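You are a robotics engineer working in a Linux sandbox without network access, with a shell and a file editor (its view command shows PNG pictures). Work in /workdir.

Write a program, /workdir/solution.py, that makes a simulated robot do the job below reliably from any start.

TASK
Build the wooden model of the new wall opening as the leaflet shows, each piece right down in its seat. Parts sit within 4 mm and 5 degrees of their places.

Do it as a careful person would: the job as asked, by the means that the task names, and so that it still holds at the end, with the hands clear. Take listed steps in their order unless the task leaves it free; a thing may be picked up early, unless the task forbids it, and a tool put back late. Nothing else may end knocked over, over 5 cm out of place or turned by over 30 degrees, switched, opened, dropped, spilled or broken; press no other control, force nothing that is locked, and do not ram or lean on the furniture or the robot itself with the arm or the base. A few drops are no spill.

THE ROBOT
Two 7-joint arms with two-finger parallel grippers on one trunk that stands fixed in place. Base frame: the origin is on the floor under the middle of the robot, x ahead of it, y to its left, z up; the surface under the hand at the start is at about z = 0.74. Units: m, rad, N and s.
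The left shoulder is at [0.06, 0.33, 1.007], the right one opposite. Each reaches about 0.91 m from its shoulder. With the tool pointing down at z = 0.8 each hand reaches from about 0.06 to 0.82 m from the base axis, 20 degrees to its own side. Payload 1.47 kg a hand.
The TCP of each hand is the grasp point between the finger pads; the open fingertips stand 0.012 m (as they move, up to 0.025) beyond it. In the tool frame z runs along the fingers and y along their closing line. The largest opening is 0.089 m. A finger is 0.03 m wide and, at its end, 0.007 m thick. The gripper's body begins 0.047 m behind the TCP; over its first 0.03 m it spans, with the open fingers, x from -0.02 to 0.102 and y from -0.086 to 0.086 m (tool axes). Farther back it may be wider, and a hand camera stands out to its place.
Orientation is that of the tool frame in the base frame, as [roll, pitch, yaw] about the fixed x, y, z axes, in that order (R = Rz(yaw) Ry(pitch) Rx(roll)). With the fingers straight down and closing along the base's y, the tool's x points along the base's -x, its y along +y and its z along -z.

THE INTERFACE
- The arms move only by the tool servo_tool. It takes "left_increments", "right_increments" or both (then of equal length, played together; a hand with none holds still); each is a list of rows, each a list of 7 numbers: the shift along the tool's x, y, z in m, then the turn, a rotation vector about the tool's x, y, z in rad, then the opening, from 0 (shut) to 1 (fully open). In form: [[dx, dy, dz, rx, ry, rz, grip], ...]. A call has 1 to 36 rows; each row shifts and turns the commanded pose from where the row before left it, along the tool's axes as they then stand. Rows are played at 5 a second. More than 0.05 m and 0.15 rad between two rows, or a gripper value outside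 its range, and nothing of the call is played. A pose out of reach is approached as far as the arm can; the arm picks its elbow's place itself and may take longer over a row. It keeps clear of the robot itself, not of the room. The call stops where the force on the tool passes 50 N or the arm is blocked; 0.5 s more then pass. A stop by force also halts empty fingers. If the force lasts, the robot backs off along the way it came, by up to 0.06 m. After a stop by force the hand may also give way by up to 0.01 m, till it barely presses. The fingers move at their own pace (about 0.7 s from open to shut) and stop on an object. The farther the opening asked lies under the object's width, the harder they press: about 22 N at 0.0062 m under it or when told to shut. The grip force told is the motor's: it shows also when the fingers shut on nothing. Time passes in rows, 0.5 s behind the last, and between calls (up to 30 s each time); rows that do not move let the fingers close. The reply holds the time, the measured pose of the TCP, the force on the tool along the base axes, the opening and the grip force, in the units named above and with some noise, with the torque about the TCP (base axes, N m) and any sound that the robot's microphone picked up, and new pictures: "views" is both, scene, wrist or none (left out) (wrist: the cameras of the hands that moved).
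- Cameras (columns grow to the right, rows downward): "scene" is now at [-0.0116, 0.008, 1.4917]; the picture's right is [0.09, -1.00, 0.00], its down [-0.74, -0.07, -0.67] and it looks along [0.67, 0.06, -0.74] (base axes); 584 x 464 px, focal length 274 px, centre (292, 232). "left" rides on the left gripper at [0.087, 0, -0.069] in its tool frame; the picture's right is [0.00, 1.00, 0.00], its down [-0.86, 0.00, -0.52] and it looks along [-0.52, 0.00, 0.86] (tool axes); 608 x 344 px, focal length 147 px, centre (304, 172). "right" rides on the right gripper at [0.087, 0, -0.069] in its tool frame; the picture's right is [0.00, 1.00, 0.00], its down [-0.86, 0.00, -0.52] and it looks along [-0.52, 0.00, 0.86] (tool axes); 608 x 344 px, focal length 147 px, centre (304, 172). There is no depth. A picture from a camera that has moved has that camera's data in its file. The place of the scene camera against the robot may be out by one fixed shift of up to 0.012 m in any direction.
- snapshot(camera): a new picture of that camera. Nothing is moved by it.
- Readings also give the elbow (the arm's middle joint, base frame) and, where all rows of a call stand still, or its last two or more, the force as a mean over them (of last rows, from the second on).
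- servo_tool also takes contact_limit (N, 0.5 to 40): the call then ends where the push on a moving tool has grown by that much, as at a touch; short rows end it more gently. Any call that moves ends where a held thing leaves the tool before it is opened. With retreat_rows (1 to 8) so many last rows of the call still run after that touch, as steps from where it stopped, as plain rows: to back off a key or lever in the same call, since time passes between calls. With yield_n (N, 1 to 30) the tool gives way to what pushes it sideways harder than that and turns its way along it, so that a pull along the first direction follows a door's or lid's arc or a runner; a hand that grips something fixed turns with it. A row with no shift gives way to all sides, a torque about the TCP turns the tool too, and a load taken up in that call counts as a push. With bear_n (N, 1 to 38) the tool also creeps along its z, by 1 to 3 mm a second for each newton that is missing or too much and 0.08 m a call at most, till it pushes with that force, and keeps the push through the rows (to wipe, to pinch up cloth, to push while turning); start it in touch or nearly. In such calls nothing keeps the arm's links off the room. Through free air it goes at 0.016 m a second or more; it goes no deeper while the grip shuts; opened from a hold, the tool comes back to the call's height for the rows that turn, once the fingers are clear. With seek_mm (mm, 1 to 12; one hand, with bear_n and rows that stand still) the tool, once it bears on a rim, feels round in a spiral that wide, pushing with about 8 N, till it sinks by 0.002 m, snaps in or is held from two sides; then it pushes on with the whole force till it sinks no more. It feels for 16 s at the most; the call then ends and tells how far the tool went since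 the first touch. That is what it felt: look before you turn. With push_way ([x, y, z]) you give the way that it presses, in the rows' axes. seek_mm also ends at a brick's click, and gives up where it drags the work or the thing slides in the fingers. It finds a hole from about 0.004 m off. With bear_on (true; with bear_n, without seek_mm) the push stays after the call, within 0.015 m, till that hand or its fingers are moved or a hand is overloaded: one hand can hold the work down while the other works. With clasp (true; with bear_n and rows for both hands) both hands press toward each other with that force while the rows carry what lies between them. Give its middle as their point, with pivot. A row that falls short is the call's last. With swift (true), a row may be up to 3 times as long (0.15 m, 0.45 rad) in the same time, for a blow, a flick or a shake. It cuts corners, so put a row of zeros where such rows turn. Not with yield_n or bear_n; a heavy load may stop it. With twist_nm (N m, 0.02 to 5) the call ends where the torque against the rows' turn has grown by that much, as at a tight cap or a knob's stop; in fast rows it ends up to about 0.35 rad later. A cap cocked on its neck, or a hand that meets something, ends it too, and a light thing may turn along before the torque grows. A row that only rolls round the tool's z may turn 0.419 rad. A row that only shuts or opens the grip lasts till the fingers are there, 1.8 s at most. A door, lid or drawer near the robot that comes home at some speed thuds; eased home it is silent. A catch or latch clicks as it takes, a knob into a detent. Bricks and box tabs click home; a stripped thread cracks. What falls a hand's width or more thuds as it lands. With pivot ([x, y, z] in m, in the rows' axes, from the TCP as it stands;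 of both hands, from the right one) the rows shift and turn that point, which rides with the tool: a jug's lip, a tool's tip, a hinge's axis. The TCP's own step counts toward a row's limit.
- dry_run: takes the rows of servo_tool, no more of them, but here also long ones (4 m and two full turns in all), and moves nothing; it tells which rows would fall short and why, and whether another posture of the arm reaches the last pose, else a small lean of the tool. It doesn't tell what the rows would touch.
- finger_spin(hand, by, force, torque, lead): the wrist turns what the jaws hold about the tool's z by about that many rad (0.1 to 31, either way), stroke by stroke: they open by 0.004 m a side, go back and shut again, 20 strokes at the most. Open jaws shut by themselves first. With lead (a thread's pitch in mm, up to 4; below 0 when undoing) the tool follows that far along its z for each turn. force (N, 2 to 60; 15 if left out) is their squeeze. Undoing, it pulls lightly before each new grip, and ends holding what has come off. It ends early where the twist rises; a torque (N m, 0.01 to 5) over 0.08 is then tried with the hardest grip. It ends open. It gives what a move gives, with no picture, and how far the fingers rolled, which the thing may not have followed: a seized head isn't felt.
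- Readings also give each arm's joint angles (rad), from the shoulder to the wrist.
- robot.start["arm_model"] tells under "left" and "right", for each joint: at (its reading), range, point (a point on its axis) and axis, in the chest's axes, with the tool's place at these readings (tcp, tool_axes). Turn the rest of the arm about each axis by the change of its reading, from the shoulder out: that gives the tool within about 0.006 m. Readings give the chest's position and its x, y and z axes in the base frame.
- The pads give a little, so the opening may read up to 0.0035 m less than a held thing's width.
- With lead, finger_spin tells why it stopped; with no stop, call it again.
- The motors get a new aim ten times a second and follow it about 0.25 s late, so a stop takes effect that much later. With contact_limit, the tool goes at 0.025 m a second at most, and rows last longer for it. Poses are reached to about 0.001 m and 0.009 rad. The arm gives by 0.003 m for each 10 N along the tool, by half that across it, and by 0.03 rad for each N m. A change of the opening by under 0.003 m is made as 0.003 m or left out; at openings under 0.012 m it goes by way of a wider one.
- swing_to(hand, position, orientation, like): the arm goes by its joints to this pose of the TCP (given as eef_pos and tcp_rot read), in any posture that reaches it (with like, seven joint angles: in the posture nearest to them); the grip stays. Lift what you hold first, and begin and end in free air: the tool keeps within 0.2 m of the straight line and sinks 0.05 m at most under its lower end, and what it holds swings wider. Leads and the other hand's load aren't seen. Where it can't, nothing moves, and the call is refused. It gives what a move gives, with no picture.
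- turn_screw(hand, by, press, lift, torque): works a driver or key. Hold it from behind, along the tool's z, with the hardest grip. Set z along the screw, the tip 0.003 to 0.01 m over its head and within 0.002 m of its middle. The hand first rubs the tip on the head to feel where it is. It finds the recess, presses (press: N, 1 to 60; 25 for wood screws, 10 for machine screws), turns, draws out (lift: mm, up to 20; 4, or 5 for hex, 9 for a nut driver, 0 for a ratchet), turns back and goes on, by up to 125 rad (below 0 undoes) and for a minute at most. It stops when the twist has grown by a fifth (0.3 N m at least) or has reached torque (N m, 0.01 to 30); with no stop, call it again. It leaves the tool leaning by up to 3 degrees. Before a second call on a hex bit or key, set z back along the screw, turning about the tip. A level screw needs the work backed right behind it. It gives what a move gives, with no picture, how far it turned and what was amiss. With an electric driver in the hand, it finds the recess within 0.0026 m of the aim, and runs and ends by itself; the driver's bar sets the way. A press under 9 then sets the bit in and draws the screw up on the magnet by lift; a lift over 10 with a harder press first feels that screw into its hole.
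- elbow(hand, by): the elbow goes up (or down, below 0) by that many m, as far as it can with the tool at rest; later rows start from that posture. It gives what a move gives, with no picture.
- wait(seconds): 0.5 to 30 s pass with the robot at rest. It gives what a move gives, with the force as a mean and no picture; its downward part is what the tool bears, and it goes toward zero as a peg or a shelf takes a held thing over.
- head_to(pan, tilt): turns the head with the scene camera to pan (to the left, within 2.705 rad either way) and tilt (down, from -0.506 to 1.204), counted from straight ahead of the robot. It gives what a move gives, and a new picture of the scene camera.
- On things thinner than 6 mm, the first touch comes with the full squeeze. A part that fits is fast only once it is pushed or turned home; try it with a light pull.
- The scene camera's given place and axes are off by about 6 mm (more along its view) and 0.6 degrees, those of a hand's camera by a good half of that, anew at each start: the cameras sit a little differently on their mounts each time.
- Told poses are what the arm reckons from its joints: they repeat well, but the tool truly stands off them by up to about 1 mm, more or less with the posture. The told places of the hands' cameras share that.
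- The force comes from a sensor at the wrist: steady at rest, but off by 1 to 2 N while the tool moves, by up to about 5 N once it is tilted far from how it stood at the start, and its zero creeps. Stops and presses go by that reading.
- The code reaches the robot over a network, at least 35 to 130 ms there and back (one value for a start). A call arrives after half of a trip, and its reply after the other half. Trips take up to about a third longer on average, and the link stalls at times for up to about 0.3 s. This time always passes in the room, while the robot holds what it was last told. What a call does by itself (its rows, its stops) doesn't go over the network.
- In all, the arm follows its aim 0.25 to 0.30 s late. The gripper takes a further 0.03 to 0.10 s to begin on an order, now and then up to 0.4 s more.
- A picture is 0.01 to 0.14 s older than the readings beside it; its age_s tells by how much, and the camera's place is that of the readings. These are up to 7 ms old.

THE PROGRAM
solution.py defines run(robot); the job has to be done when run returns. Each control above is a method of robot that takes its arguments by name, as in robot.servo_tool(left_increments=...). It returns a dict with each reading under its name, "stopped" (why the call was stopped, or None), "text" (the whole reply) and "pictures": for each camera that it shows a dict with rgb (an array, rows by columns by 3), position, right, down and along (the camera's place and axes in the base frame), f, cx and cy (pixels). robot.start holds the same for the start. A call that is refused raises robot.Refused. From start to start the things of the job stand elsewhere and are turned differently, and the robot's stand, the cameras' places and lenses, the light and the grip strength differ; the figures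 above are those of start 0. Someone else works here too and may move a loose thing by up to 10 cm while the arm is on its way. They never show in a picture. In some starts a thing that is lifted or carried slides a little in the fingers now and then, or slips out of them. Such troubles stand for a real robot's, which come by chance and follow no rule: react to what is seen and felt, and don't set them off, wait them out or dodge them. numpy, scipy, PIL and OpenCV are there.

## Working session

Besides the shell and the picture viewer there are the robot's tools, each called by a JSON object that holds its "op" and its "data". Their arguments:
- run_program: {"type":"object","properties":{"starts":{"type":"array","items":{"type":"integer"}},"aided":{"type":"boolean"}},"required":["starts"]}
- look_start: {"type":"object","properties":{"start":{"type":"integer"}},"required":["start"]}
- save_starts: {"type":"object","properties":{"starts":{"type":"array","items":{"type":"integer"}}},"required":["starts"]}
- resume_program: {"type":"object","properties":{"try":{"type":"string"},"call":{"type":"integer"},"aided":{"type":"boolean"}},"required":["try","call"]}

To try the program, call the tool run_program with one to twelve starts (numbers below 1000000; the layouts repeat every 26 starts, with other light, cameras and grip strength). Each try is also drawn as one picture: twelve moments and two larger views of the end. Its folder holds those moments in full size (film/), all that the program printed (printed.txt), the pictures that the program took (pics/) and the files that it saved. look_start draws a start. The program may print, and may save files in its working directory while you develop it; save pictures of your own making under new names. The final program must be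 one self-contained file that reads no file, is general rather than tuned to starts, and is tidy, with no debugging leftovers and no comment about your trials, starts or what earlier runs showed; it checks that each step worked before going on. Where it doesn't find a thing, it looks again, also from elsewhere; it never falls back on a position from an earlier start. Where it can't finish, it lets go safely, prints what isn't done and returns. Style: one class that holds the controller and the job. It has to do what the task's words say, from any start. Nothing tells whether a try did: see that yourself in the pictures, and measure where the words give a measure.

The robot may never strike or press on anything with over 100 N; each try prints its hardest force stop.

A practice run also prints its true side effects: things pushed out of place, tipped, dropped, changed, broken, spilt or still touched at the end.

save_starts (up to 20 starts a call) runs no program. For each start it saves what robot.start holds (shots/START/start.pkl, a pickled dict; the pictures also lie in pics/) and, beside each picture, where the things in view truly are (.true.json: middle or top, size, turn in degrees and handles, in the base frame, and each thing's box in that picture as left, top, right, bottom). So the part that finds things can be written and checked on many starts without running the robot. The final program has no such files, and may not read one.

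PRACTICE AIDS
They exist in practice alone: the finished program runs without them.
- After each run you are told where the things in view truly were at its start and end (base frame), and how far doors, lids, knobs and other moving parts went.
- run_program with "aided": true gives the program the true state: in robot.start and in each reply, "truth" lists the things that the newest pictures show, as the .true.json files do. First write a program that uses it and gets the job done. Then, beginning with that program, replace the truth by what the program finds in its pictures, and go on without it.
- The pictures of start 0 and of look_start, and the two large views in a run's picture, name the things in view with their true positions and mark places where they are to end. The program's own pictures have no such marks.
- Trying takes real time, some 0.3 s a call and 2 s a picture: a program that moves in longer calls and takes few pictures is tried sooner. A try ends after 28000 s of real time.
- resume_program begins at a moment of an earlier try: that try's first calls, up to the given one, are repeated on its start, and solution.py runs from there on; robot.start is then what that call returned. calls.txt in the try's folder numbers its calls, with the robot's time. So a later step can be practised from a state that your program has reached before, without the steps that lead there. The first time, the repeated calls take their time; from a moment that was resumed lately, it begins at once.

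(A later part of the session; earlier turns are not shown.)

```bash
cd /workdir && cat src/c_see.py
```

```text
class Builder:
    def __init__(self, robot):
        self.robot = robot
        self.state = dict(robot.start)
        self.aim = {hand: self.tool(hand) for hand in HANDS}
        self.opening = {hand: FULL_OPENING for hand in HANDS}
        chest = np.array(robot.start["chest position"])
        self.shoulder = {hand: chest + robot.start["arm_model"][hand]["point"][0] for hand in HANDS}
        self.mount = {hand: np.zeros(6) for hand in HANDS}
        self.tint = {}
        self.table = 0.74
        self.things = []
        self.base = self.rack = None
        self.clutter = np.zeros((0, 2))
        self.last_seen = None
        self.tried = []
        self.pulls_left = 8
        self.count = 0
        self.seats = [Record(kind=kind, local=pose(np.array(place) * MM), piece=None) for kind, *place in STEPS]

    # ---- what is where

    def add(self, kind, local, parent=None):
        """A thing stands on the table (no parent), in another thing, or in a hand (given by its name)."""
        self.count += 1
        thing = Record(kind=kind, shape=SHAPES[kind], local=local, parent=parent, seat=None, proper=True, misses=0, number=self.count)
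        self.things.append(thing)
        return thing

    def anchor(self, parent):
        if parent is None:
            return pose((0.0, 0.0, self.table))
        return self.tool(parent) if parent in HANDS else self.frame(parent)

    def frame(self, thing):
        return self.anchor(thing.parent) @ thing.local

    def attach(self, thing, parent, frame):
        thing.parent, thing.local = parent, inverse(self.anchor(parent)) @ frame

    def belongs(self, thing, group):
        """Whether a thing is one of the group or stands in one of them."""
        return any(thing is other for other in group) or (isinstance(thing.parent, Record) and self.belongs(thing.parent, group))

    def forget(self, thing):
        self.things = [other for other in self.things if not self.belongs(other, [thing])]

    def tool(self, hand):
        turn = Rotation.from_euler("xyz", self.state[hand + "_tcp_rot"])
        return pose(self.state[hand + "_eef_pos"], turn.as_matrix())

    # ---- seeing

    def view_of(self, hand, picture):
        axes = np.array([picture["right"], picture["down"], picture["along"]], float).T
        return Record(hand=hand, image=(np.asarray(picture["rgb"], np.float32) / 255) ** 2.2,
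                      told=pose(picture["position"], Rotation.from_matrix(axes).as_matrix()), focal=picture["f"],
                      middle=np.array([picture["cx"], picture["cy"]]) - 0.5,
                      error=np.zeros(6), chances={}, tool=self.tool(hand), hands=[self.hand_solid(each) for each in HANDS])

    def hand_solid(self, hand):
        return self.tool(hand), hand_boxes(self.state[hand + "_opening"])

    def camera(self, view):
        return view.told @ twisted(self.mount[view.hand] + view.error)

    def project(self, view, points):
        seen = apply(inverse(self.camera(view)), points)
        return seen[..., :2] / np.maximum(seen[..., 2:], 1e-3) * view.focal + view.middle, seen

    def visible(self, view, points, ignore=()):
        pixels, seen = self.project(view, points)
        height, width = view.image.shape[:2]
        result = (seen[:, 2] > 0.02) & (pixels > 3).all(1) & (pixels < (width - 4, height - 4)).all(1)
        eye = self.camera(view)[:3, 3]
        solids = [(self.frame(thing), thing.shape.boxes) for thing in self.things if not self.belongs(thing, ignore)]
        for frame, boxes in view.hands + solids:
            result[result] = (meetings(points[result], eye - points[result], frame, boxes) >= 1).all(1)
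        return result

    def edge_terms(self, view, thing, pivot, reach):
        """Gaps (px) from a thing's edges to those in a picture, with weights and slopes by its twist and the camera's."""
        frame = self.frame(thing)
        points = apply(frame, thing.shape.points)
        keep = self.visible(view, points)
        points, ways = points[keep], thing.shape.ways[keep] @ frame[:3, :3].T
        pixels, seen = self.project(view, points)
        along = (self.project(view, points + ways * 0.001)[0] - pixels) * 1000
        size = np.linalg.norm(along, axis=1)
        normals = along[:, ::-1] * (1, -1) / np.maximum(size, 1e-9)[:, None]
        gaps, weights = nearest_edges(view.image, pixels, normals, reach) if keep.any() else (size, size)
        pull = np.c_[normals, -(normals * seen[:, :2]).sum(1) / seen[:, 2]] * view.focal / seen[:, 2:]
        own = pull @ self.camera(view)[:3, :3].T @ (frame @ pivot)[:3, :3]
        share = np.clip(size / reach ** 2 / 1.5, 0, 1)
        return Record(gaps=gaps, weights=weights * share, share=share,
                      by_thing=np.c_[own, np.cross(apply(inverse(pivot), thing.shape.points[keep]), own)],
                      by_camera=-np.c_[pull, np.cross(seen, pull)])

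    def fit(self, views, things, leeway, reaches=(3, 2, 1.5), pivot=np.eye(4), calibrate=False):
        """Moves things (and the cameras) till their edges lie on those in the pictures; gives the share that does and their count."""
        count = len(things)
        starts = [thing.local for thing in things]
        values = np.array([np.zeros(6)] * count + [self.mount[hand] for hand in HANDS] + [view.error for view in views])
        stiffness = np.ravel([leeway] * count + [MOUNT_ERROR] * 2 + [POSTURE_ERROR] * len(views)) ** -2.0
        free = slice(None) if calibrate else slice(6 * count)
        for reach in reaches:
            terms, slopes = [], []
            for (shot, view), (index, thing) in itertools.product(enumerate(views), enumerate(things)):
                terms.append(self.edge_terms(view, thing, pivot, reach))
                slope = np.zeros((len(terms[-1].gaps), len(values), 6))
                slope[:, index] = terms[-1].by_thing
                slope[:, count + HANDS.index(view.hand)] = slope[:, count + 2 + shot] = terms[-1].by_camera
                slopes.append(slope.reshape(len(slope), values.size)[:, free])
            slopes = np.concatenate(slopes)
            gaps, strength, share = (np.concatenate([vars(t)[key] for t in terms]) for key in ("gaps", "weights", "share"))
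            step = np.zeros(slopes.shape[1])
            for _ in range(6):
                weights = 2.0 * strength / (1 + ((gaps - slopes @ step) / (reach / 4)) ** 2)
                normal = slopes.T @ (slopes * weights[:, None]) + np.diag(stiffness[free])
                step = np.linalg.solve(normal, slopes.T @ (weights * gaps) - (stiffness * values.ravel())[free])
            values.ravel()[free] += step
            for thing, start, twist in zip(things, starts, values):
                thing.local = start @ pivot @ twisted(twist) @ inverse(pivot)
            self.mount = dict(zip(HANDS, values[count:]))
            for view, error in zip(views, values[count + 2:]):
                view.error = error
        return float((strength * (np.abs(gaps - slopes @ step) < 0.7)).sum() / (share.sum() + 4)), float(share.sum())

    def chance(self, view, paint):
        """Picture of how likely each pixel shows a paint; the table's colour is the yardstick."""
        if not view.chances:
            ground = np.array(list(itertools.product(np.arange(0.22, 0.92, 0.012), np.arange(-0.42, 0.52, 0.012), [self.table])))
            keep = self.visible(view, ground)
            tones = sample(np.log(view.image + 0.003), self.project(view, ground[keep] if keep.any() else ground)[0][None])[0]
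            hues = tones[:, ::2] - tones[:, 1:2]
            tint = self.tint.get(view.hand)
            brown = (hues > (0.15, -0.65)).all(1) if tint is None else (np.abs(hues - tint[::2] + tint[1]) < 0.12).all(1)
            view.tint = np.median(tones[brown] if brown.sum() > 20 else tones if tint is None else [tint], axis=0)
            view.tone = np.log(view.image + 0.003) - view.tint
        if paint not in view.chances:
            view.chances[paint] = paint_chance(view.tone, paint)
        return view.chances[paint]

    def paint_match(self, views, thing):
        """How much of a thing shows its paint, and how many of its spots are in sight."""
        spots = apply(self.frame(thing), thing.shape.spots)
        found = []
        for view in views:
            keep = self.visible(view, spots)
            for paint in set(thing.shape.paints[keep]):
                pixels = self.project(view, spots[keep & (thing.shape.paints == paint)])[0]
                found += list(sample(self.chance(view, paint), pixels[None])[0])
        return sum(found) / (len(found) + 2), len(found)

    def plan_view(self, views, paint, height, xs, ys, ignore=(), unseen=0.0):
        """Map of a paint as if it all lay at that height, with known things and the fingers left out."""
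        points = np.stack([*np.meshgrid(xs, ys), np.full((len(ys), len(xs)), self.table + height)], axis=-1)
        coarse = cv2.resize(points, (len(xs) // 3, len(ys) // 3))
        weights = np.full(points.shape[:2], 1e-3)
        total = unseen * weights
        for view in views:
            eye = self.camera(view)[:3, 3]
            if eye[2] > self.table + height + 0.03:
                behind = eye + (coarse - eye) * (eye[2] - self.table) / (eye[2] - self.table - height)
                free = self.visible(view, behind.reshape(-1, 3), ignore).reshape(coarse.shape[:2])
                pixels, seen = self.project(view, points)
                weight = (cv2.resize(free.astype(np.float32), (len(xs), len(ys))) > 0.8) / (seen ** 2).sum(-1) ** 2
                total += weight * sample(self.chance(view, paint), pixels.clip(-9, 9999))
                weights += weight
        return (total / weights).astype(np.float32)

    def candidates(self, views, thing, area, yaws):
        """The few poses on the table, within the area, that match a thing's pattern best."""
        pattern = PATTERNS[thing.kind]
        size = max(np.abs(rectangle).max() for _, _, parts in pattern for rectangle, _ in parts) * MM
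        pitch = float(np.clip(size / 40, 0.003, 0.005))
        xs, ys = np.arange(area[0] - size, area[1] + size, pitch), np.arange(area[2] - size, area[3] + size, pitch)
        maps = [self.plan_view(views, paint, height * MM, xs, ys, [thing]) for paint, height, _ in pattern]
        best, best_yaw = np.full(maps[0].shape, -1.0), np.zeros(maps[0].shape)
        for yaw in yaws:
            score = sum(cv2.filter2D(plan, -1, stencil(layer[2], yaw, pitch), borderType=cv2.BORDER_CONSTANT)
                        for plan, layer in zip(maps, pattern))
            best_yaw[score > best] = yaw
            best = np.maximum(best, score)
        best[:, (xs < area[0]) | (xs > area[1])] = best[(ys < area[2]) | (ys > area[3])] = -1.0
        result = []
        while len(result) < 3 and best.max() > 0.2:
            row, column = np.unravel_index(best.argmax(), best.shape)
            result.append(flat_pose(xs[column], ys[row], 0.0, best_yaw[row, column]))
            cv2.circle(best, (int(column), int(row)), round(0.03 / pitch), -1.0, -1)
        return result

    def settle(self, views, thing, start, reaches=(5, 4, 3, 2, 1.5), leeway=ON_TABLE, paint=True):
        """Fits a thing from a start: where it ends, how well the pictures bear that out (0 to 1), and by how much."""
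        thing.local = start
        quality, count = self.fit(views, [thing], leeway, reaches, pose(thing.shape.middle, self.frame(thing)[:3, :3].T))
        if paint and thing.kind != "leaflet":
            studs = [other for other in self.of_kind("long", "jack") if other.parent is thing and thing.kind == "rack"]
            matches = [self.paint_match(views, part) for part in [thing] + studs]
            quality *= math.sqrt(min(1.0, np.mean([match for match, spots in matches if spots] or [0.0]) / 0.7))
        twins = self.solids([(self.frame(other), other.shape.boxes) for other in self.of_kind(thing.kind) if other is not thing])
        if len(twins.halves) and (self.gaps(carried(self.frame(thing), thing.shape.balls) * (1, 1, 1, 0), twins) == 0).mean() > 0.2:
            quality = 0.0
        return Record(local=thing.local, quality=quality, merit=(quality - 0.45) * count)

    def search(self, views, thing, near=False, least=0.65):
        """Puts a thing where the pictures show it, near its last place or anywhere; tells whether they do."""
        last, area = Record(local=thing.local, quality=least), BENCH
        yaws, flips = np.arange(0, math.pi * (1 + (len(PATTERNS[thing.kind]) > 1)), 0.05), [np.eye(4)]
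        if near:
            area, yaws = np.repeat(last.local[:2, 3], 2) + (-0.14, 0.14, -0.14, 0.14), yaw_of(last.local) + np.arange(-0.8, 0.81, 0.05)
        elif thing.kind in ("base", "rack", "plate"):
            flips.append(flat_pose(0, sum(PATTERNS[thing.kind][0][2][0][0][2:]) * MM, 0, math.pi))
        fits = [self.settle(views, thing, local @ flip) for local in self.candidates(views, thing, area, yaws) for flip in flips]
        best = max([last] + fits, key=lambda each: each.quality)
        thing.local = best.local
        self.note("search", thing.kind, best.quality, best.local[:2, 3], np.sort([each.quality for each in fits])[-3:])
        return best is not last

    def discover(self, views, kind, least=0.65):
        """Adds a thing of that kind if the pictures show one that isn't known yet."""
        thing = self.add(kind, flat_pose(0.0, 0.0, -1.0))
        if kind == "leaflet":
            self.add("board", BOARD, thing)
        if kind == "rack":
            for stud, x, y in RACK_SLOTS:
                self.add(stud, pose((x * MM, y * MM, RACK_DEPTH)), thing)
        if self.search(views, thing, least=least):
            return thing
        self.forget(thing)
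        return None

    def scenery(self, view):
        """What the known things put into a picture of half its size: depth and paint."""
        rows, columns = np.mgrid[0.5:view.image.shape[0]:2, 0.5:view.image.shape[1]:2]
        camera = self.camera(view)
        rays = np.c_[(np.c_[columns.ravel(), rows.ravel()] - view.middle) / view.focal, np.ones(rows.size)] @ camera[:3, :3].T
        solids = view.hands + [(self.frame(thing), thing.shape.boxes) for thing in self.things]
        coats = ["hand"] * sum(len(boxes) for _, boxes in view.hands) + [coat for thing in self.things for coat in thing.shape.coats]
        depths = np.concatenate([meetings(camera[:3, 3], rays, frame, boxes) for frame, boxes in solids], axis=1)
        depth = depths.min(1).reshape(rows.shape)
        return depth, np.where(depth < np.inf, np.array(coats)[depths.argmin(1)].reshape(rows.shape), "table")

    def traces(self, view, kind, points):
        """How much a picture speaks for (1) or against (-1) an unknown piece at these points, and which it sees."""
        paints = set(SHAPES[kind].coats)
        depth, coats = self.scenery(view)
        alike = np.isin(coats, ["print", "hand"] + [name for paint in paints for name in LOOKALIKES[paint]])
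        alike = cv2.resize(cv2.dilate(alike.astype(np.float32), np.ones((3, 3))), view.image.shape[1::-1])
        evidence = np.minimum(2 * np.max([self.chance(view, paint) for paint in paints], axis=0) - 1, 1 - alike)
        pixels, seen = self.project(view, points)
        column, row = np.moveaxis(np.clip(pixels.round(), 0, np.array(view.image.shape[1::-1]) - 1).astype(int), -1, 0)
        sees = (np.abs(pixels - np.stack([column, row], axis=-1)) < 1).all(-1) & (seen[..., 2] < depth[row // 2, column // 2])
        return cv2.blur(evidence, (2, 2))[row, column] * sees, sees

    def rods(self, views, kind, area):
        """Poses in space along which the pictures show the paint of a piece that isn't known."""
        outer, pitch = SHAPES[kind], 0.006
        grid = np.moveaxis(np.mgrid[area[0]:area[1]:pitch, area[2]:area[3]:pitch, self.table:self.table + 0.28:pitch], 0, -1)
        evidence, count = np.sum([self.traces(view, kind, grid) for view in views], axis=0)
        for share, middle, way in best_rods(evidence / (count + 1), outer.size.max() / pitch):
            self.note("rod", share, grid[0, 0, 0] + pitch * middle, way)
            across = np.cross((0.0, 0.0, 1.0), way) + (0.0, 1e-6, 0.0)
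            across /= np.linalg.norm(across)
            axes = np.roll(np.c_[way, across, np.cross(way, across)], outer.along, axis=1)
            yield pose(grid[0, 0, 0] + pitch * middle, axes) @ pose(-outer.middle)

    def rest(self, piece):
        """Turns a piece's frame the right way up where its symmetry allows, and lays it level if it is on the table."""
        frame = max((self.frame(piece) @ turn for turn in symmetries(piece.kind)), key=lambda each: each[2, 2])
        corners = apply(frame, piece.shape.corners)
        middle, low = apply(frame, piece.shape.middle), corners[:, 2].min() - self.table
        axis = frame[:3, np.abs(frame[2, :3]).argmax()]
        flat = turned(middle, alignment(axis, np.array([0.0, 0.0, 1.0]))) @ frame
        if low < 0.004 and abs(axis[2]) > 0.9 and np.abs(apply(flat, piece.shape.corners) - corners).max() < 0.005:
            frame = raised(flat, self.table + np.ptp(apply(flat, piece.shape.corners)[:, 2]) / 2 - middle[2])
        self.attach(piece, None, frame)

    def locate(self, views, kind, area):
        """Adds a piece that may lie or lean in any way, if the pictures show one that isn't known yet."""
        sag = 0.2 * np.sort(SHAPES[kind].size)[1]
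        frames = [raised(rod, -sag) @ roll for rod in self.rods(views, kind, area) for roll in rolls(kind, math.pi / 4)]
        frames += [self.frame(self.rack) @ slot for slot in self.free_slots(kind)] + [self.seat_frame(self.next_seat(kind))]
        piece, fits = self.add(kind, np.eye(4)), []
        for frame in frames:
            self.settle(views, piece, raised(frame, -self.table), (3, 2), ANYHOW, paint=False)
            self.rest(piece)
            fits.append(self.settle(views, piece, piece.local, (2, 1.5)))
        best = max(fits, key=lambda each: each.merit)
        piece.local = best.local
        self.note("locate", kind, best.merit, best.quality, apply(self.frame(piece), piece.shape.middle), piece.local[2, :3], np.sort([each.merit for each in fits])[-4:])
        if best.quality > 0.55 and best.merit > 5:
            return piece
        self.forget(piece)
        return None

    def free_slots(self, kind):
        slots = [pose((x * MM, y * MM, RACK_DEPTH)) for stud, x, y in RACK_SLOTS if stud == kind]
        return [slot for slot in slots if all(stud.parent is not self.rack or distance(stud.local, slot) > 0.01 for stud in self.of_kind(kind))]

    def note(self, *words):
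        pass

    def of_kind(self, *kinds):
        return [thing for thing in self.things if thing.kind in kinds]

    def look(self, hand):
        self.move(hand, self.aim[hand], views="wrist")
        return self.view_of(hand, self.state["pictures"][hand])
```

```bash
cd /workdir && cat src/d_move.py
```

```text
    # ---- moving

    def call(self, control, **arguments):
        reply = getattr(self.robot, control)(**arguments)
        self.state.update(reply)
        for hand in HANDS:
            piece = self.held(hand)
            if piece and self.opening[hand] == 0 and self.state[hand + "_opening"] < 0.005:
                self.lose(piece)
                raise Trouble("the %s slipped out of the %s hand" % (piece.kind, hand))
        return reply

    def lose(self, piece):
        self.last_seen = apply(self.frame(piece), piece.shape.middle)
        if piece.seat:
            piece.seat.piece = None
        self.forget(piece)

    def held(self, hand):
        return next((thing for thing in self.things if thing.parent == hand), None)

    def force(self, hand):
        return np.array(self.state[hand + "_wrist_force"], float)

    def bearing(self, hand, position):
        return math.atan2(position[1] - self.shoulder[hand][1], position[0] - self.shoulder[hand][0])

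    def posture(self, hand, tool):
        """The arm behind a tool pose with its elbow up: its stretch, two wrist angles and balls along the forearm."""
        axis, shoulder = tool[:3, 2], self.shoulder[hand]
        out = tool[:3, 3] - 0.247 * axis - shoulder
        radial = out - (out @ axis) * axis
        radial /= np.linalg.norm(radial)
        wrist = out - 0.076 * radial
        stretch = float(np.linalg.norm(wrist))
        slope = math.acos(min(1.0, (0.035 + stretch ** 2) / (0.7024 * stretch))) - math.asin(wrist[2] / stretch) + 0.222
        x, y = wrist[:2] / np.linalg.norm(wrist[:2])
        forearm = np.array([(x * math.cos(slope), y * math.cos(slope), -math.sin(slope)), (-y, x, 0.0)])
        return Record(stretch=stretch, spin=math.atan2(radial @ tool[:3, 1], radial @ tool[:3, 0]),
                      bend=math.atan2(forearm[0] @ radial, forearm[0] @ axis),
                      balls=np.c_[shoulder + wrist + FOREARM[:, :2] @ forearm, FOREARM[:, 2]])

    def strain(self, hand, tool):
        """How awkward a tool pose is for an arm; infinite where it is out of reach."""
        arm = self.posture(hand, tool)
        if not 0.19 < arm.stretch < 0.64 or abs(arm.spin) > 2.5 or tool[1, 3] * SIDE[hand] < -0.26:
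            return math.inf
        return 2000 * max(0.0, arm.stretch - 0.6) ** 2 + 0.08 * arm.spin ** 2 + 3 * max(0.0, 0.13 - arm.bend)

    def solids(self, placed_boxes):
        backs = np.array([inverse(frame) for frame, boxes in placed_boxes for _ in boxes]).reshape(-1, 4, 4)
        boxes = np.array([box for _, boxes in placed_boxes for box in boxes]).reshape(-1, 2, 3)
        return Record(turns=backs[:, :3, :3].reshape(-1, 3).T, shifts=backs[:, :3, 3] - boxes.mean(1), halves=(boxes[:, 1] - boxes[:, 0]) / 2)

    def obstacles(self, ignore=(), hands=()):
        """The things that stand about, and these hands with what they hold."""
        return self.solids([(self.frame(thing), thing.shape.boxes) for thing in self.things
                            if not self.belongs(thing, ignore) and (thing.parent not in HANDS or thing.parent in hands)]
                           + [self.hand_solid(hand) for hand in hands])

    def gaps(self, balls, obstacles):
        """Distance from each ball to the nearest obstacle."""
        inside = np.abs((balls[:, :3] @ obstacles.turns).reshape(len(balls), -1, 3) + obstacles.shifts) - obstacles.halves
        return np.sqrt((np.maximum(inside, 0) ** 2).sum(2).min(1, initial=1.0)) - balls[:, 3]

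    def placed(self, hand, tools, balls):
        """Balls that ride with the tool, and those of the forearm, at each of these tool poses."""
        return np.concatenate([carried(tool, balls) for tool in tools] + [self.posture(hand, tool).balls for tool in tools])

    def clearance(self, hand, tools, balls, obstacles, table=True):
        placed = self.placed(hand, tools, balls)
        floor = (placed[:, 2] - placed[:, 3]).min() - self.table if table else math.inf
        return min(float(self.gaps(placed, obstacles).min()), floor)

    def load_balls(self, hand):
        piece = self.held(hand)
        if piece is None:
            return hand_balls(self.opening[hand])
        return np.concatenate([hand_balls(self.state[hand + "_opening"]), carried(piece.local, piece.shape.balls)])

    def between(self, hand, start, end, step, wrist=0.0):
        """Poses on the straight way between two, spinning the way that the last joint allows."""
        lean0, spin0 = lean_and_spin(start)
        lean1, spin1 = lean_and_spin(end)
        middle = self.bearing(hand, start[:3, 3]) + SIDE[hand] * wrist
        spin0 = middle + wrap(spin0 - middle)
        middle = self.bearing(hand, end[:3, 3])
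        spin1 = spin0 + wrap(spin1 - spin0) if angle_between(start, end) < 0.2 else middle + wrap(spin1 - middle)
        angle = np.linalg.norm(lean1 - lean0) + abs(spin1 - spin0)
        count = max(1, math.ceil(max(distance(start, end) / step, angle / min(0.147, 5 * step)) - 1e-6))
        result = []
        for share in np.arange(1, count + 1) / count:
            turn = rotation(lean0 + share * (lean1 - lean0)) @ rotation((0, 0, spin0 + share * (spin1 - spin0)))
            result.append(pose(start[:3, 3] + share * (end[:3, 3] - start[:3, 3]), turn @ FINGERS_DOWN))
        return result

    def path(self, hand, targets, step):
        poses, wrist = [self.aim[hand]], self.state[hand + "_joint angles"][6]
        for target in targets:
            poses += self.between(hand, poses[-1], target, step, wrist)
            wrist = 0.0
        return poses

    def move(self, hand, *targets, step=0.048, opening=None, **options):
        """Goes straight through the targets; gives why it was stopped, or None."""
        if opening is not None:
            self.opening[hand] = opening
        poses = self.path(hand, targets, step)
        grip = min(1.0, self.opening[hand] / FULL_OPENING)
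        changes = [inverse(before) @ after for before, after in zip(poses, poses[1:])]
        rows = [[*map(float, change[:3, 3]), *map(float, rotvec(change[:3, :3])), grip] for change in changes]
        for first in range(0, len(rows), 36):
            stopped = self.call("servo_tool", **{hand + "_increments": rows[first:first + 36]}, **options)["stopped"]
            self.aim[hand] = poses[min(first + 36, len(rows))]
            if not stopped and (distance(self.aim[hand], self.tool(hand)) > 0.012 or angle_between(self.aim[hand], self.tool(hand)) > 0.08):
                stopped = FELL_SHORT
            if stopped:
                self.aim[hand] = self.tool(hand)
                return stopped
        return None

    def set_fingers(self, hand, opening):
        self.move(hand, self.aim[hand], opening=opening)

    def within_reach(self, hand, tool, height):
        tool = raised(tool, height - tool[2, 3])
        bearing = self.bearing(hand, tool[:3, 3])
        for _ in range(30):
            if self.posture(hand, tool).stretch < 0.62:
                break
            tool = shifted(tool, (-0.01 * math.cos(bearing), -0.01 * math.sin(bearing), 0.0))
        return tool

    def routes(self, hand, start, goal):
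        """Ways to the goal as lists of poses, the plain ones first."""
        yield [goal]
        top = max(start[2, 3], goal[2, 3])
        for height in top + np.array([0.0, 0.04, 0.08, 0.13, 0.19, 0.26, 0.33]):
            yield [self.within_reach(hand, start, height), self.within_reach(hand, goal, height), goal]
        chance = np.random.default_rng(0)
        for _ in range(150):
            height = top + chance.uniform(0.0, 0.3)
            ends = []
            for end in (start, goal):
                side = shifted(end, chance.uniform((-0.15, -0.12, 0.0), (0.04, 0.12, 0.0)))
                ends.append([self.within_reach(hand, side, end[2, 3] + chance.uniform(0, 1) ** 2 * (height - end[2, 3])),
                             self.within_reach(hand, side, height)])
            yield ends[0] + ends[1][::-1] + [goal]

    def best_route(self, hand, goal):
        start, balls, obstacles = self.aim[hand], self.load_balls(hand), self.obstacles(hands=[OTHER[hand]])
        spare = [self.clearance(hand, [end], balls, obstacles) for end in (start, goal)]
        best, best_margin = None, -math.inf
        for route in self.routes(hand, start, goal):
            margin = math.inf
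            for tool in self.path(hand, route, 0.015)[1:]:
                wanted = min(0.028, *(room - 0.002 + 0.2 * distance(tool, end) for room, end in zip(spare, (start, goal))))
                stretch = self.posture(hand, tool).stretch
                margin = min(margin, self.clearance(hand, [tool], balls, obstacles) - wanted, 0.645 - stretch, stretch - 0.17)
                if margin <= best_margin:
                    break
            if margin > best_margin:
                best, best_margin = route, margin
            if best_margin >= 0:
                break
        self.note("route", len(best), round(best_margin, 3))
        if best_margin < -0.018:
            raise Trouble("no free way for the %s hand" % hand)
        return best

    def travel(self, hand, goal, slack=0.0):
        """Goes to the goal through free air; where the arm falls short by more than the slack, it tries anew."""
        for _ in range(3):
            stopped = self.move(hand, *self.best_route(hand, goal))
            if not stopped or (stopped == FELL_SHORT and distance(self.tool(hand), goal) < slack):
                return
            if stopped != FELL_SHORT:
                break
        raise Trouble("the %s hand was stopped on its way: %s" % (hand, stopped))

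    def straighten(self, hand, goal):
        """The elbow drifts sideways as the arm works; high over the goal, it is swung back up."""
        if abs(self.state[hand + "_joint angles"][2]) < 0.25:
            return
        high = self.within_reach(hand, goal, CRUISE + max(0.0, self.load_depth(hand, goal)))
        self.travel(hand, high, slack=0.05)
        angles = self.state[hand + "_joint angles"]
        like = [-SIDE[hand] * self.bearing(hand, high[:3, 3]), 0.3, 0.0, angles[3], 0.0, angles[5], 0.0]
        try:
            self.call("swing_to", hand=hand, position=high[:3, 3].tolist(), like=like,
                      orientation=Rotation.from_matrix(high[:3, :3]).as_euler("xyz").tolist())
        except self.robot.Refused:
            return
        self.aim[hand] = self.tool(hand)

    def load_depth(self, hand, tool):
        """How far what a hand holds hangs below its fingertips."""
        return tool[2, 3] - 0.025 - apply(tool, self.load_balls(hand)[:, :3])[:, 2].min()

    def park(self, hand):
        goal = tool_pose((0.30, 0.54 * SIDE[hand], 1.14), 0.3 * SIDE[hand], 0.2)
        if distance(self.aim[hand], goal) > 0.06:
            self.travel(hand, goal, slack=0.06)

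    def use(self, hand):
        self.park(OTHER[hand])

    def steer(self, hand, target, points, tolerance=0.0006):
        """Nudges the tool till these points, given in its frame, are where the target pose has them."""
        for attempt in range(6):
            reached = apply(self.tool(hand), points)
            miss, middle = apply(target, points) - reached, reached.mean(0)
            self.note("steer", (miss * 1000).round(1).tolist())
            if np.abs(miss * (1, 1, 0.3)).max() < tolerance + 0.0001 * attempt or np.abs(miss.mean(0)).max() > 0.006:
                return
            lever = reached[0] - middle
            turn = np.cross(lever, miss[0] - miss.mean(0)) / max(lever @ lever, 1e-9)
            if self.move(hand, shifted(turned(middle, 0.6 * turn) @ self.aim[hand], 0.7 * miss.mean(0)), contact_limit=6):
                return
```

```bash
cd /workdir && cat src/e_plan.py
```

```text
    # ---- planning

    def seat_frame(self, seat):
        return self.frame(self.base) @ seat.local

    def seat_frames(self, seat):
        frame = self.seat_frame(seat)
        return [frame] if seat.kind == "plate" else [frame, frame @ HALF_TURN]

    def next_seat(self, kind):
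        return next((seat for seat in self.seats if seat.kind == kind and seat.piece is None), None)

    def loose(self):
        return [thing for thing in self.of_kind(*SPECS) if thing.parent is None]

    def spare(self, kind):
        return [piece for piece in self.of_kind(kind) if piece.seat is None]

    def stray(self, piece):
        """Whether a piece lies askew or on a wrong face."""
        return piece.parent is None and piece.local[2, 2] < 0.97

    def stray_grips(self, piece):
        """Ways to take a stray piece: the fingers shut level, across its length, and come as low as they can."""
        frame, outer, obstacles = self.frame(piece), piece.shape, self.obstacles([piece])
        axis, body, result = frame[:3, outer.along], self.solids([(frame, outer.boxes)]), []
        for flip, share, tilt in itertools.product((0, 1), np.linspace(-1, 1, 9), (-0.25, 0.0, 0.25, 0.5, 0.75)):
            along = share * (outer.size[outer.along] / 2 - 0.004)
            point = apply(frame, outer.middle) + along * axis
            tool = tool_pose(point, math.atan2(axis[1], axis[0]) + flip * math.pi, tilt)
            sides = apply(inverse(tool), apply(frame, outer.corners))[:, 1]
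            width = round(float(np.ptp(sides)), 3)
            tool = tool @ pose((0.0, (sides.max() + sides.min()) / 2, -fingertip(width)))
            opening = width + PICK_GAP * 0.75
            for depth in np.arange(0.012, -0.016 * abs(math.sin(tilt)), -0.0015):
                balls = carried(raised(tool, -depth), hand_balls(opening))
                if min(self.gaps(balls, obstacles).min(), (balls[:, 2] - balls[:, 3]).min() - self.table) > 0.0021:
                    if min(self.gaps(carried(raised(tool, height), HAND_BODY), body).min() for height in (-depth, 0.04, 0.08)) > 0.004:
                        result.append(Record(cost=100 * (0.012 - depth) + 10 * abs(along) + 2 * (abs(share) == 1), proper=False, width=width,
                                             tool=inverse(frame) @ raised(tool, -depth), swing=np.eye(4), opening=opening))
                    break
        return sorted(result, key=lambda grip: grip.cost)

    def grips(self, piece, far):
        return self.stray_grips(piece) if self.stray(piece) else grips_for(piece.kind, far)

    def stance_cost(self, hand, tool, heights, opening, obstacles):
        """What it costs to come straight down on a tool pose from these heights."""
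        tools = [raised(tool, height) for height in heights]
        cost = max(self.strain(hand, each) for each in tools)
        if cost < math.inf:
            room = self.clearance(hand, tools, hand_balls(opening), obstacles, table=False)
            arm_room = self.gaps(self.posture(hand, tools[0]).balls, obstacles).min()
            cost += math.inf if room < 0.002 else 100 * max(0.0, 0.012 - room) + 120 * max(0.0, 0.045 - arm_room)
        return cost

    def pick_pose(self, piece, grip):
        return self.frame(piece) @ grip.swing @ grip.tool

    def pick_cost(self, hand, piece, grip, obstacles):
        tool = self.pick_pose(piece, grip)
        cost = self.stance_cost(hand, tool, (0.0, 0.025, 0.05), grip.opening, obstacles)
        if cost < math.inf and piece.parent is None:
            swung = carried(self.frame(piece) @ grip.swing, piece.shape.balls)
            way_in = [self.within_reach(hand, tool, tool[2, 3] + height) for height in (0.1, 0.15, 0.2, 0.26)]
            cost += 150 * max(0.0, 0.015 - self.clearance(hand, way_in, hand_balls(grip.opening), obstacles))
            cost += math.inf if abs(yaw_of(grip.swing)) > 0.1 and self.gaps(swung, obstacles).min() < 0.008 else 0.0
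        return cost + 2 * sum(each == hand and np.abs(tried - tool).max() < 0.012 for each, tried in self.tried)

    def place_cost(self, hand, kind, tool, width, obstacles):
        return self.stance_cost(hand, tool, (0.0, 0.025, SPECS[kind].depth + 0.025), width + PLACE_GAP, obstacles)

    def seating(self, hand, seat, grip, obstacles):
        """The cost and the frame of the better way round to put a piece in a seat, with the tool there on the piece."""
        return min(((self.place_cost(hand, seat.kind, frame @ grip, SPECS[seat.kind].width, obstacles), frame)
                    for frame in self.seat_frames(seat)), key=lambda entry: entry[0])

    def best_transfer(self, piece, goals, far=False, pick=True):
        """The cheapest hand and grip to take a piece (if pick) and bring it to one of the goal frames (if any)."""
        obstacles, best = self.obstacles([piece]), Record(cost=math.inf)
        for grip in self.grips(piece, far) if pick else grips_for(piece.kind, far):
            if grip.cost > best.cost or (goals and not grip.proper):
                break
            for hand in HANDS:
                cost = grip.cost + (self.pick_cost(hand, piece, grip, obstacles) if pick else 0.0)
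                for goal in goals or [None]:
                    total = cost
                    if goal is not None and cost < best.cost:
                        total += self.place_cost(hand, piece.kind, goal @ grip.tool, grip.width, obstacles)
                    if total < best.cost:
                        best = Record(cost=total, hand=hand, piece=piece, grip=grip, goal=goal)
        return best

    def plan_for(self, seat):
        """The best piece and grip for a seat. A piece that can't go there in one move is first to be laid elsewhere."""
        plans = [self.best_transfer(piece, self.seat_frames(seat)) for piece in self.spare(seat.kind)] + [Record(cost=math.inf)]
        for piece in self.spare(seat.kind) if min(plan.cost for plan in plans) > DETOUR else ():
            if seat.kind not in STUDS or self.stray(piece):
                cost = self.best_transfer(piece, [], far=True).cost + self.best_transfer(piece, self.seat_frames(seat), pick=False).cost
                plans.append(Record(cost=DETOUR + cost, piece=piece, goal=None))
        return min(plans, key=lambda plan: plan.cost)

    def rehearse(self, stand, cleared=()):
        """Thinks the build through with the model at that stand: its cost, and the pieces to fetch beforehand."""
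        kept = [(thing, thing.parent, thing.local, thing.seat) for thing in self.things]
        self.base.local = stand
        for piece in cleared:
            piece.local = raised(piece.local, -2.0)
        cost, fetch = 0.0, []
        for seat in self.seats:
            if seat.piece is None:
                piece = next((piece for piece in cleared if piece.kind == seat.kind and piece.seat is None), None)
                plan = self.best_transfer(piece, self.seat_frames(seat), pick=False) if piece else self.plan_for(seat)
                cost += min(plan.cost, HOPELESS)
                if plan.cost < math.inf:
                    fetch += [plan.piece] * (plan.goal is None)
                    plan.piece.parent, plan.piece.local, plan.piece.seat = self.base, seat.local, seat
        for thing, *state in kept:
            thing.parent, thing.local, thing.seat = state
        return cost, fetch

    def footprint(self, thing):
        return apply(self.frame(thing), thing.shape.points)[:, :2]

    def room_along(self, way, points):
        """For each shift of the model on its way, how far its floor stays from these points on the table."""
        offsets = (points - self.base.local[:2, 3] - way[:, None, :2]) @ self.base.local[:2, :2]
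        return np.linalg.norm(np.maximum(np.abs(offsets) - self.base.shape.high[:2], 0.0), axis=2).min(1)

    def ways_to(self, shift):
        """The straight way for the model and those round a corner, as shifts a short step apart."""
        for corner in (shift / 2, shift * (1, 0, 0), shift * (1, 0.5, 0), shift * (0, 1, 0)):
            legs = [np.linspace(start, end, 2 + int(np.linalg.norm(end - start) / 0.025))
                    for start, end in ((np.zeros(3), corner), (corner, shift))]
            yield np.concatenate([legs[0], legs[1][1:]])

    def approaches(self, piece):
        """The cheapest picks of a piece if the model were not there, each with the balls that the arm then fills."""
        obstacles, result = self.obstacles([piece, self.base]), []
        for grip, hand in itertools.product(self.grips(piece, True), HANDS):
            cost = grip.cost + self.pick_cost(hand, piece, grip, obstacles)
            if cost < math.inf:
                tool = self.pick_pose(piece, grip)
                tools = [self.within_reach(hand, tool, tool[2, 3] + height) for height in (0.0, 0.07, 0.15, 0.23)]
                result.append((cost, self.placed(hand, tools, hand_balls(grip.opening)[::3])))
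        return sorted(result, key=lambda entry: entry[0])[:25]

    def awkwardness(self, stand, approaches):
        """A quick guess at how hard the build is with the model at that stand."""
        frame, cost = self.anchor(None) @ stand, 0.0
        nearer = min(HANDS, key=lambda hand: abs(self.shoulder[hand][1] - self.rack.local[1, 3]))
        for seat in self.seats:
            tools = [raised(frame @ seat.local @ grip.tool, SPECS[seat.kind].depth + 0.025) for grip in grips_for(seat.kind, False)[:6]]
            stretches = [self.posture(hand, tool).stretch for hand in ([nearer] if seat.kind in STUDS else HANDS) for tool in tools]
            cost += 30 * max(0.0, min(stretches) - 0.58) * (seat.piece is None)
        model = self.solids([(frame, self.base.shape.boxes)])
        for picks in approaches:
            cost += min([HOPELESS] + [price + 300 * max(0.0, 0.02 - self.gaps(balls, model).min()) for price, balls in picks])
        return cost

    def choose_stand(self):
        """A way to slide the model so that every piece is easily reached, with the pieces that lie in that way."""
        here = self.base.local
        best = Record(cost=self.rehearse(here)[0], way=None, cleared=[])
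        reach = [(piece, self.best_transfer(piece, [], far=True).cost) for piece in self.loose()]
        hard = [piece for piece, cost in reach if cost > 1.5]
        self.note("stand here", best.cost, len(hard))
        if best.cost < 12 and not hard:
            return best
        approaches = [self.approaches(piece) for piece in hard]
        best.cost += 3 * DETOUR * any(cost == math.inf and self.approaches(piece) for piece, cost in reach)
        fixed = np.concatenate([self.clutter] + [self.footprint(thing) for thing in self.of_kind("rack", "leaflet")])
        options = []
        for x, y in itertools.product(np.arange(0.35, 0.71, 0.035), np.arange(-0.245, 0.25, 0.035)):
            shift, choices = np.r_[(x, y) - here[:2, 3], 0.0], []
            for way in self.ways_to(shift) if np.linalg.norm(shift) > 0.04 else ():
                lengths = np.r_[0.0, np.cumsum(np.linalg.norm(np.diff(way, axis=0), axis=1))]
                room = self.room_along(way, fixed)
                if (room >= np.minimum(0.025, room[0] - 0.003 + 0.1 * lengths)).all():
                    rooms = [self.room_along(way, self.footprint(piece)) for piece, _ in reach]
                    cleared = [entry for entry, room in zip(reach, rooms) if room[1:].min() < min(0.02, room[0]) or room[-1] < 0.03]
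                    effort = DETOUR + 10 * lengths[-1] + sum(DETOUR + cost for _, cost in cleared)
                    choices.append(Record(way=way, cleared=[piece for piece, _ in cleared], effort=effort))
            option = min(choices, key=lambda each: each.effort, default=None)
            if option and option.effort < best.cost:
                option.guess = option.effort + self.awkwardness(shifted(here, shift), approaches)
                options.append(option)
        for rank, option in enumerate(sorted(options, key=lambda each: each.guess)[:40]):
            if rank > 5 and option.guess + 3 * DETOUR > best.cost:
                break
            option.cost = option.effort + self.rehearse(shifted(here, option.way[-1]), option.cleared)[0]
            self.note("stand", (here[:3, 3] + option.way[-1])[:2], len(option.cleared), option.guess, option.cost)
            if option.cost < best.cost:
                best = option
        return best

    def bare_places(self, piece, way=None, rest=np.eye(4)):
        """Frames for a piece laid on the table in that rest, clear of the model's way, the handiest first."""
        obstacles, places = self.obstacles([piece]), []
        for x, y, yaw in itertools.product(np.arange(0.27, 0.62, 0.04), np.arange(-0.48, 0.52, 0.04), np.arange(4) * math.pi / 4):
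            place = flat_pose(x, y, self.table, yaw)
            balls = carried(place @ rest, piece.shape.balls)
            room = self.gaps(balls, obstacles).min()
            if way is not None:
                room = min(room, self.room_along(way, balls[:, :2]).min() - 0.02)
            if room > 0.035 and np.linalg.norm(balls[::3, None, :2] - self.clutter, axis=2).min(initial=1.0) > 0.04:
                span = min(abs(np.linalg.norm(place[:2, 3] - self.shoulder[hand][:2]) - 0.42) for hand in HANDS)
                places.append((3 * span + 10 * max(0.0, 0.09 - room) + 0.5 * distance(place, self.frame(piece)), place))
        return [place for _, place in sorted(places, key=lambda entry: entry[0])]

    def plan_stowing(self, piece, way=None):
        """A transfer of a piece to a bare place on the table from which it is easily taken."""
        easiest, seat = self.best_transfer(piece, [], far=True).cost, self.next_seat(piece.kind)
        if easiest == math.inf:
            raise Trouble("the %s is out of reach" % piece.kind)
        parent, here, stand = piece.parent, piece.local, self.base.local
        plans = [Record(cost=math.inf)]
        for frame in self.bare_places(piece, way)[:80]:
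            self.attach(piece, None, frame)
            self.base.local = stand if way is None else shifted(stand, way[-1])
            onward = self.best_transfer(piece, self.seat_frames(seat)).cost - self.best_transfer(piece, self.seat_frames(seat), pick=False).cost
            piece.parent, piece.local, self.base.local = parent, here, stand
            if onward < DETOUR - 1:
                plans.append(self.best_transfer(piece, [frame, frame @ HALF_TURN], far=True))
                plans[-1].cost += onward
                if plans[-1].cost < easiest + 0.7 or len(plans) > 12:
                    break
        best = min(plans, key=lambda plan: plan.cost)
        if best.cost == math.inf:
            raise Trouble("no room on the table for the %s" % piece.kind)
        return best

    def plan_laying(self, hand, piece, way=None):
        """A frame on a bare place, if possible within reach of both hands, to lay a held piece down however it is held."""
        x, _, z = piece.local[:3, piece.shape.along]
        tilt = (math.atan2(z, x) + 0.7) % math.pi - 0.7
        tool = tool_pose((0.0, 0.0, 0.0), 0.0, min(max(tilt, -0.25), 0.9))
        middle, hand_itself = apply(tool @ piece.local, piece.shape.middle), carried(tool, hand_balls(self.state[hand + "_opening"]))
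        lowest = min(apply(tool @ piece.local, piece.shape.corners)[:, 2].min(), (hand_itself[:, 2] - hand_itself[:, 3]).min())
        rest, obstacles, options = pose((-middle[0], -middle[1], -lowest)) @ tool @ piece.local, self.obstacles(), []
        for rank, place in enumerate(self.bare_places(piece, way, rest)):
            for frame in (place @ rest, place @ HALF_TURN @ rest):
                tool = frame @ inverse(piece.local)
                cost = 0.003 * rank + self.stance_cost(hand, tool, (0.0, 0.05, 0.1), self.state[hand + "_opening"] + PICK_GAP, obstacles)
                options.append((cost + min(2.0, self.strain(OTHER[hand], tool)), frame))
        cost, frame = min(options, key=lambda option: option[0], default=(math.inf, None))
        if cost == math.inf:
            raise Trouble("no room on the table for the %s" % piece.kind)
        return frame

    def plan_handover(self, giver, piece, local, width):
        """A meeting of the hands in mid-air at which the other one gets a proper grip on a piece that the giver holds so."""
        taker, seat, obstacles = OTHER[giver], self.next_seat(piece.kind), self.obstacles([piece])
        giving, best = hand_balls(width + PLACE_GAP), Record(cost=math.inf)
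        loaded = np.concatenate([giving, carried(local, piece.shape.balls)])
        for grip, turn in itertools.product(grips_for(piece.kind, False), symmetries(piece.kind)):
            second = local @ turn @ grip.tool
            if grip.cost > best.cost or not -0.75 < second[2, 2] < 0.55:
                continue
            taking = np.concatenate([carried(second @ pose((0.0, 0.0, -back)), hand_balls(grip.opening)) for back in (0.0, 0.025)])
            room = (np.linalg.norm(taking[:, None, :3] - giving[:, :3], axis=2) - taking[:, 3:] - giving[:, 3]).min()
            if room < 0.004:
                continue
            onward = self.seating(taker, seat, grip.tool, obstacles)[0]
            cost = grip.cost + 100 * max(0.0, 0.012 - room) + (onward if piece.kind in STUDS else min(onward, DETOUR))
            side, up = (vector / np.linalg.norm(vector) for vector in ((second[:3, 2] - (0, 0, 1)) * SIDE[giver], -second[:3, 2] - (0, 0, 1)))
            for place in MEETING_PLACES if cost < best.cost else ():
                tool = place @ pose(matrix=[np.cross(side, up), side, up]) @ pose(-second[:3, 3] / 2)
                total = cost + place[2, 3] + self.strain(giver, tool) + self.strain(taker, tool @ second)
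                if total < best.cost and self.clearance(giver, [tool], np.concatenate([loaded, taking]), obstacles) > 0.05:
                    best = Record(cost=total, giver=giver, piece=piece, turn=turn, grip=grip, tool=tool)
        return best

    def plan_rescue(self, piece):
        """The pick of a stray piece from which it is best handed over."""
        obstacles, best = self.obstacles([piece]), Record(cost=math.inf)
        picks = [Record(cost=grip.cost + self.pick_cost(hand, piece, grip, obstacles), hand=hand, piece=piece, grip=grip)
                 for grip in self.stray_grips(piece) for hand in HANDS]
        for pick in sorted(picks, key=lambda each: each.cost)[:60]:
            if pick.cost + 1.0 < best.cost:
                pick.cost += min(3 * DETOUR, self.plan_handover(pick.hand, piece, inverse(pick.grip.tool), pick.grip.width).cost)
                best = min(best, pick, key=lambda each: each.cost)
        return best

    def plan_pull(self, way):
        """A grip on the wall's top from which a hand can pull the model along its way, or the first part of it."""
        frame, best = self.frame(self.base), Record(cost=math.inf)
        obstacles = self.solids([(self.frame(thing), thing.shape.boxes) for thing in self.things if thing is not self.base])
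        rolls = (0.0, 0.15, 0.3, 0.45) if way[1] @ frame[:3, 1] < 0 else (0.0,)
        for along, flip, tilt, roll in itertools.product(np.linspace(-0.14, 0.14, 9), (0, 1), (0.0, 0.2, 0.4, 0.6), rolls):
            place = (along, 0.069, 0.238 - (0.005 if roll else 0.018))
            tool = frame @ tool_pose(place, flip * math.pi, tilt, roll * (1 - 2 * flip))
            for hand, stroke in itertools.product(HANDS, [way[:4]] if roll or abs(along) > 0.08 else [way, way[:len(way) // 2 + 1]]):
                cost = 100 * along ** 2 + tilt + 6 * roll + 2 * (len(stroke) < len(way))
                if cost < best.cost:
                    cost += self.stance_cost(hand, tool, (0.0, 0.03, 0.065), 0.06, obstacles)
                if cost < best.cost:
                    cost += max(self.stance_cost(hand, shifted(tool, shift), (0.0, 0.065), 0.06, obstacles) for shift in stroke[::-2])
                if cost < best.cost:
                    best = Record(cost=cost, hand=hand, grip=inverse(frame) @ tool, stroke=stroke, roll=roll)
        if best.cost == math.inf:
            raise Trouble("the model is out of reach")
        return best
```

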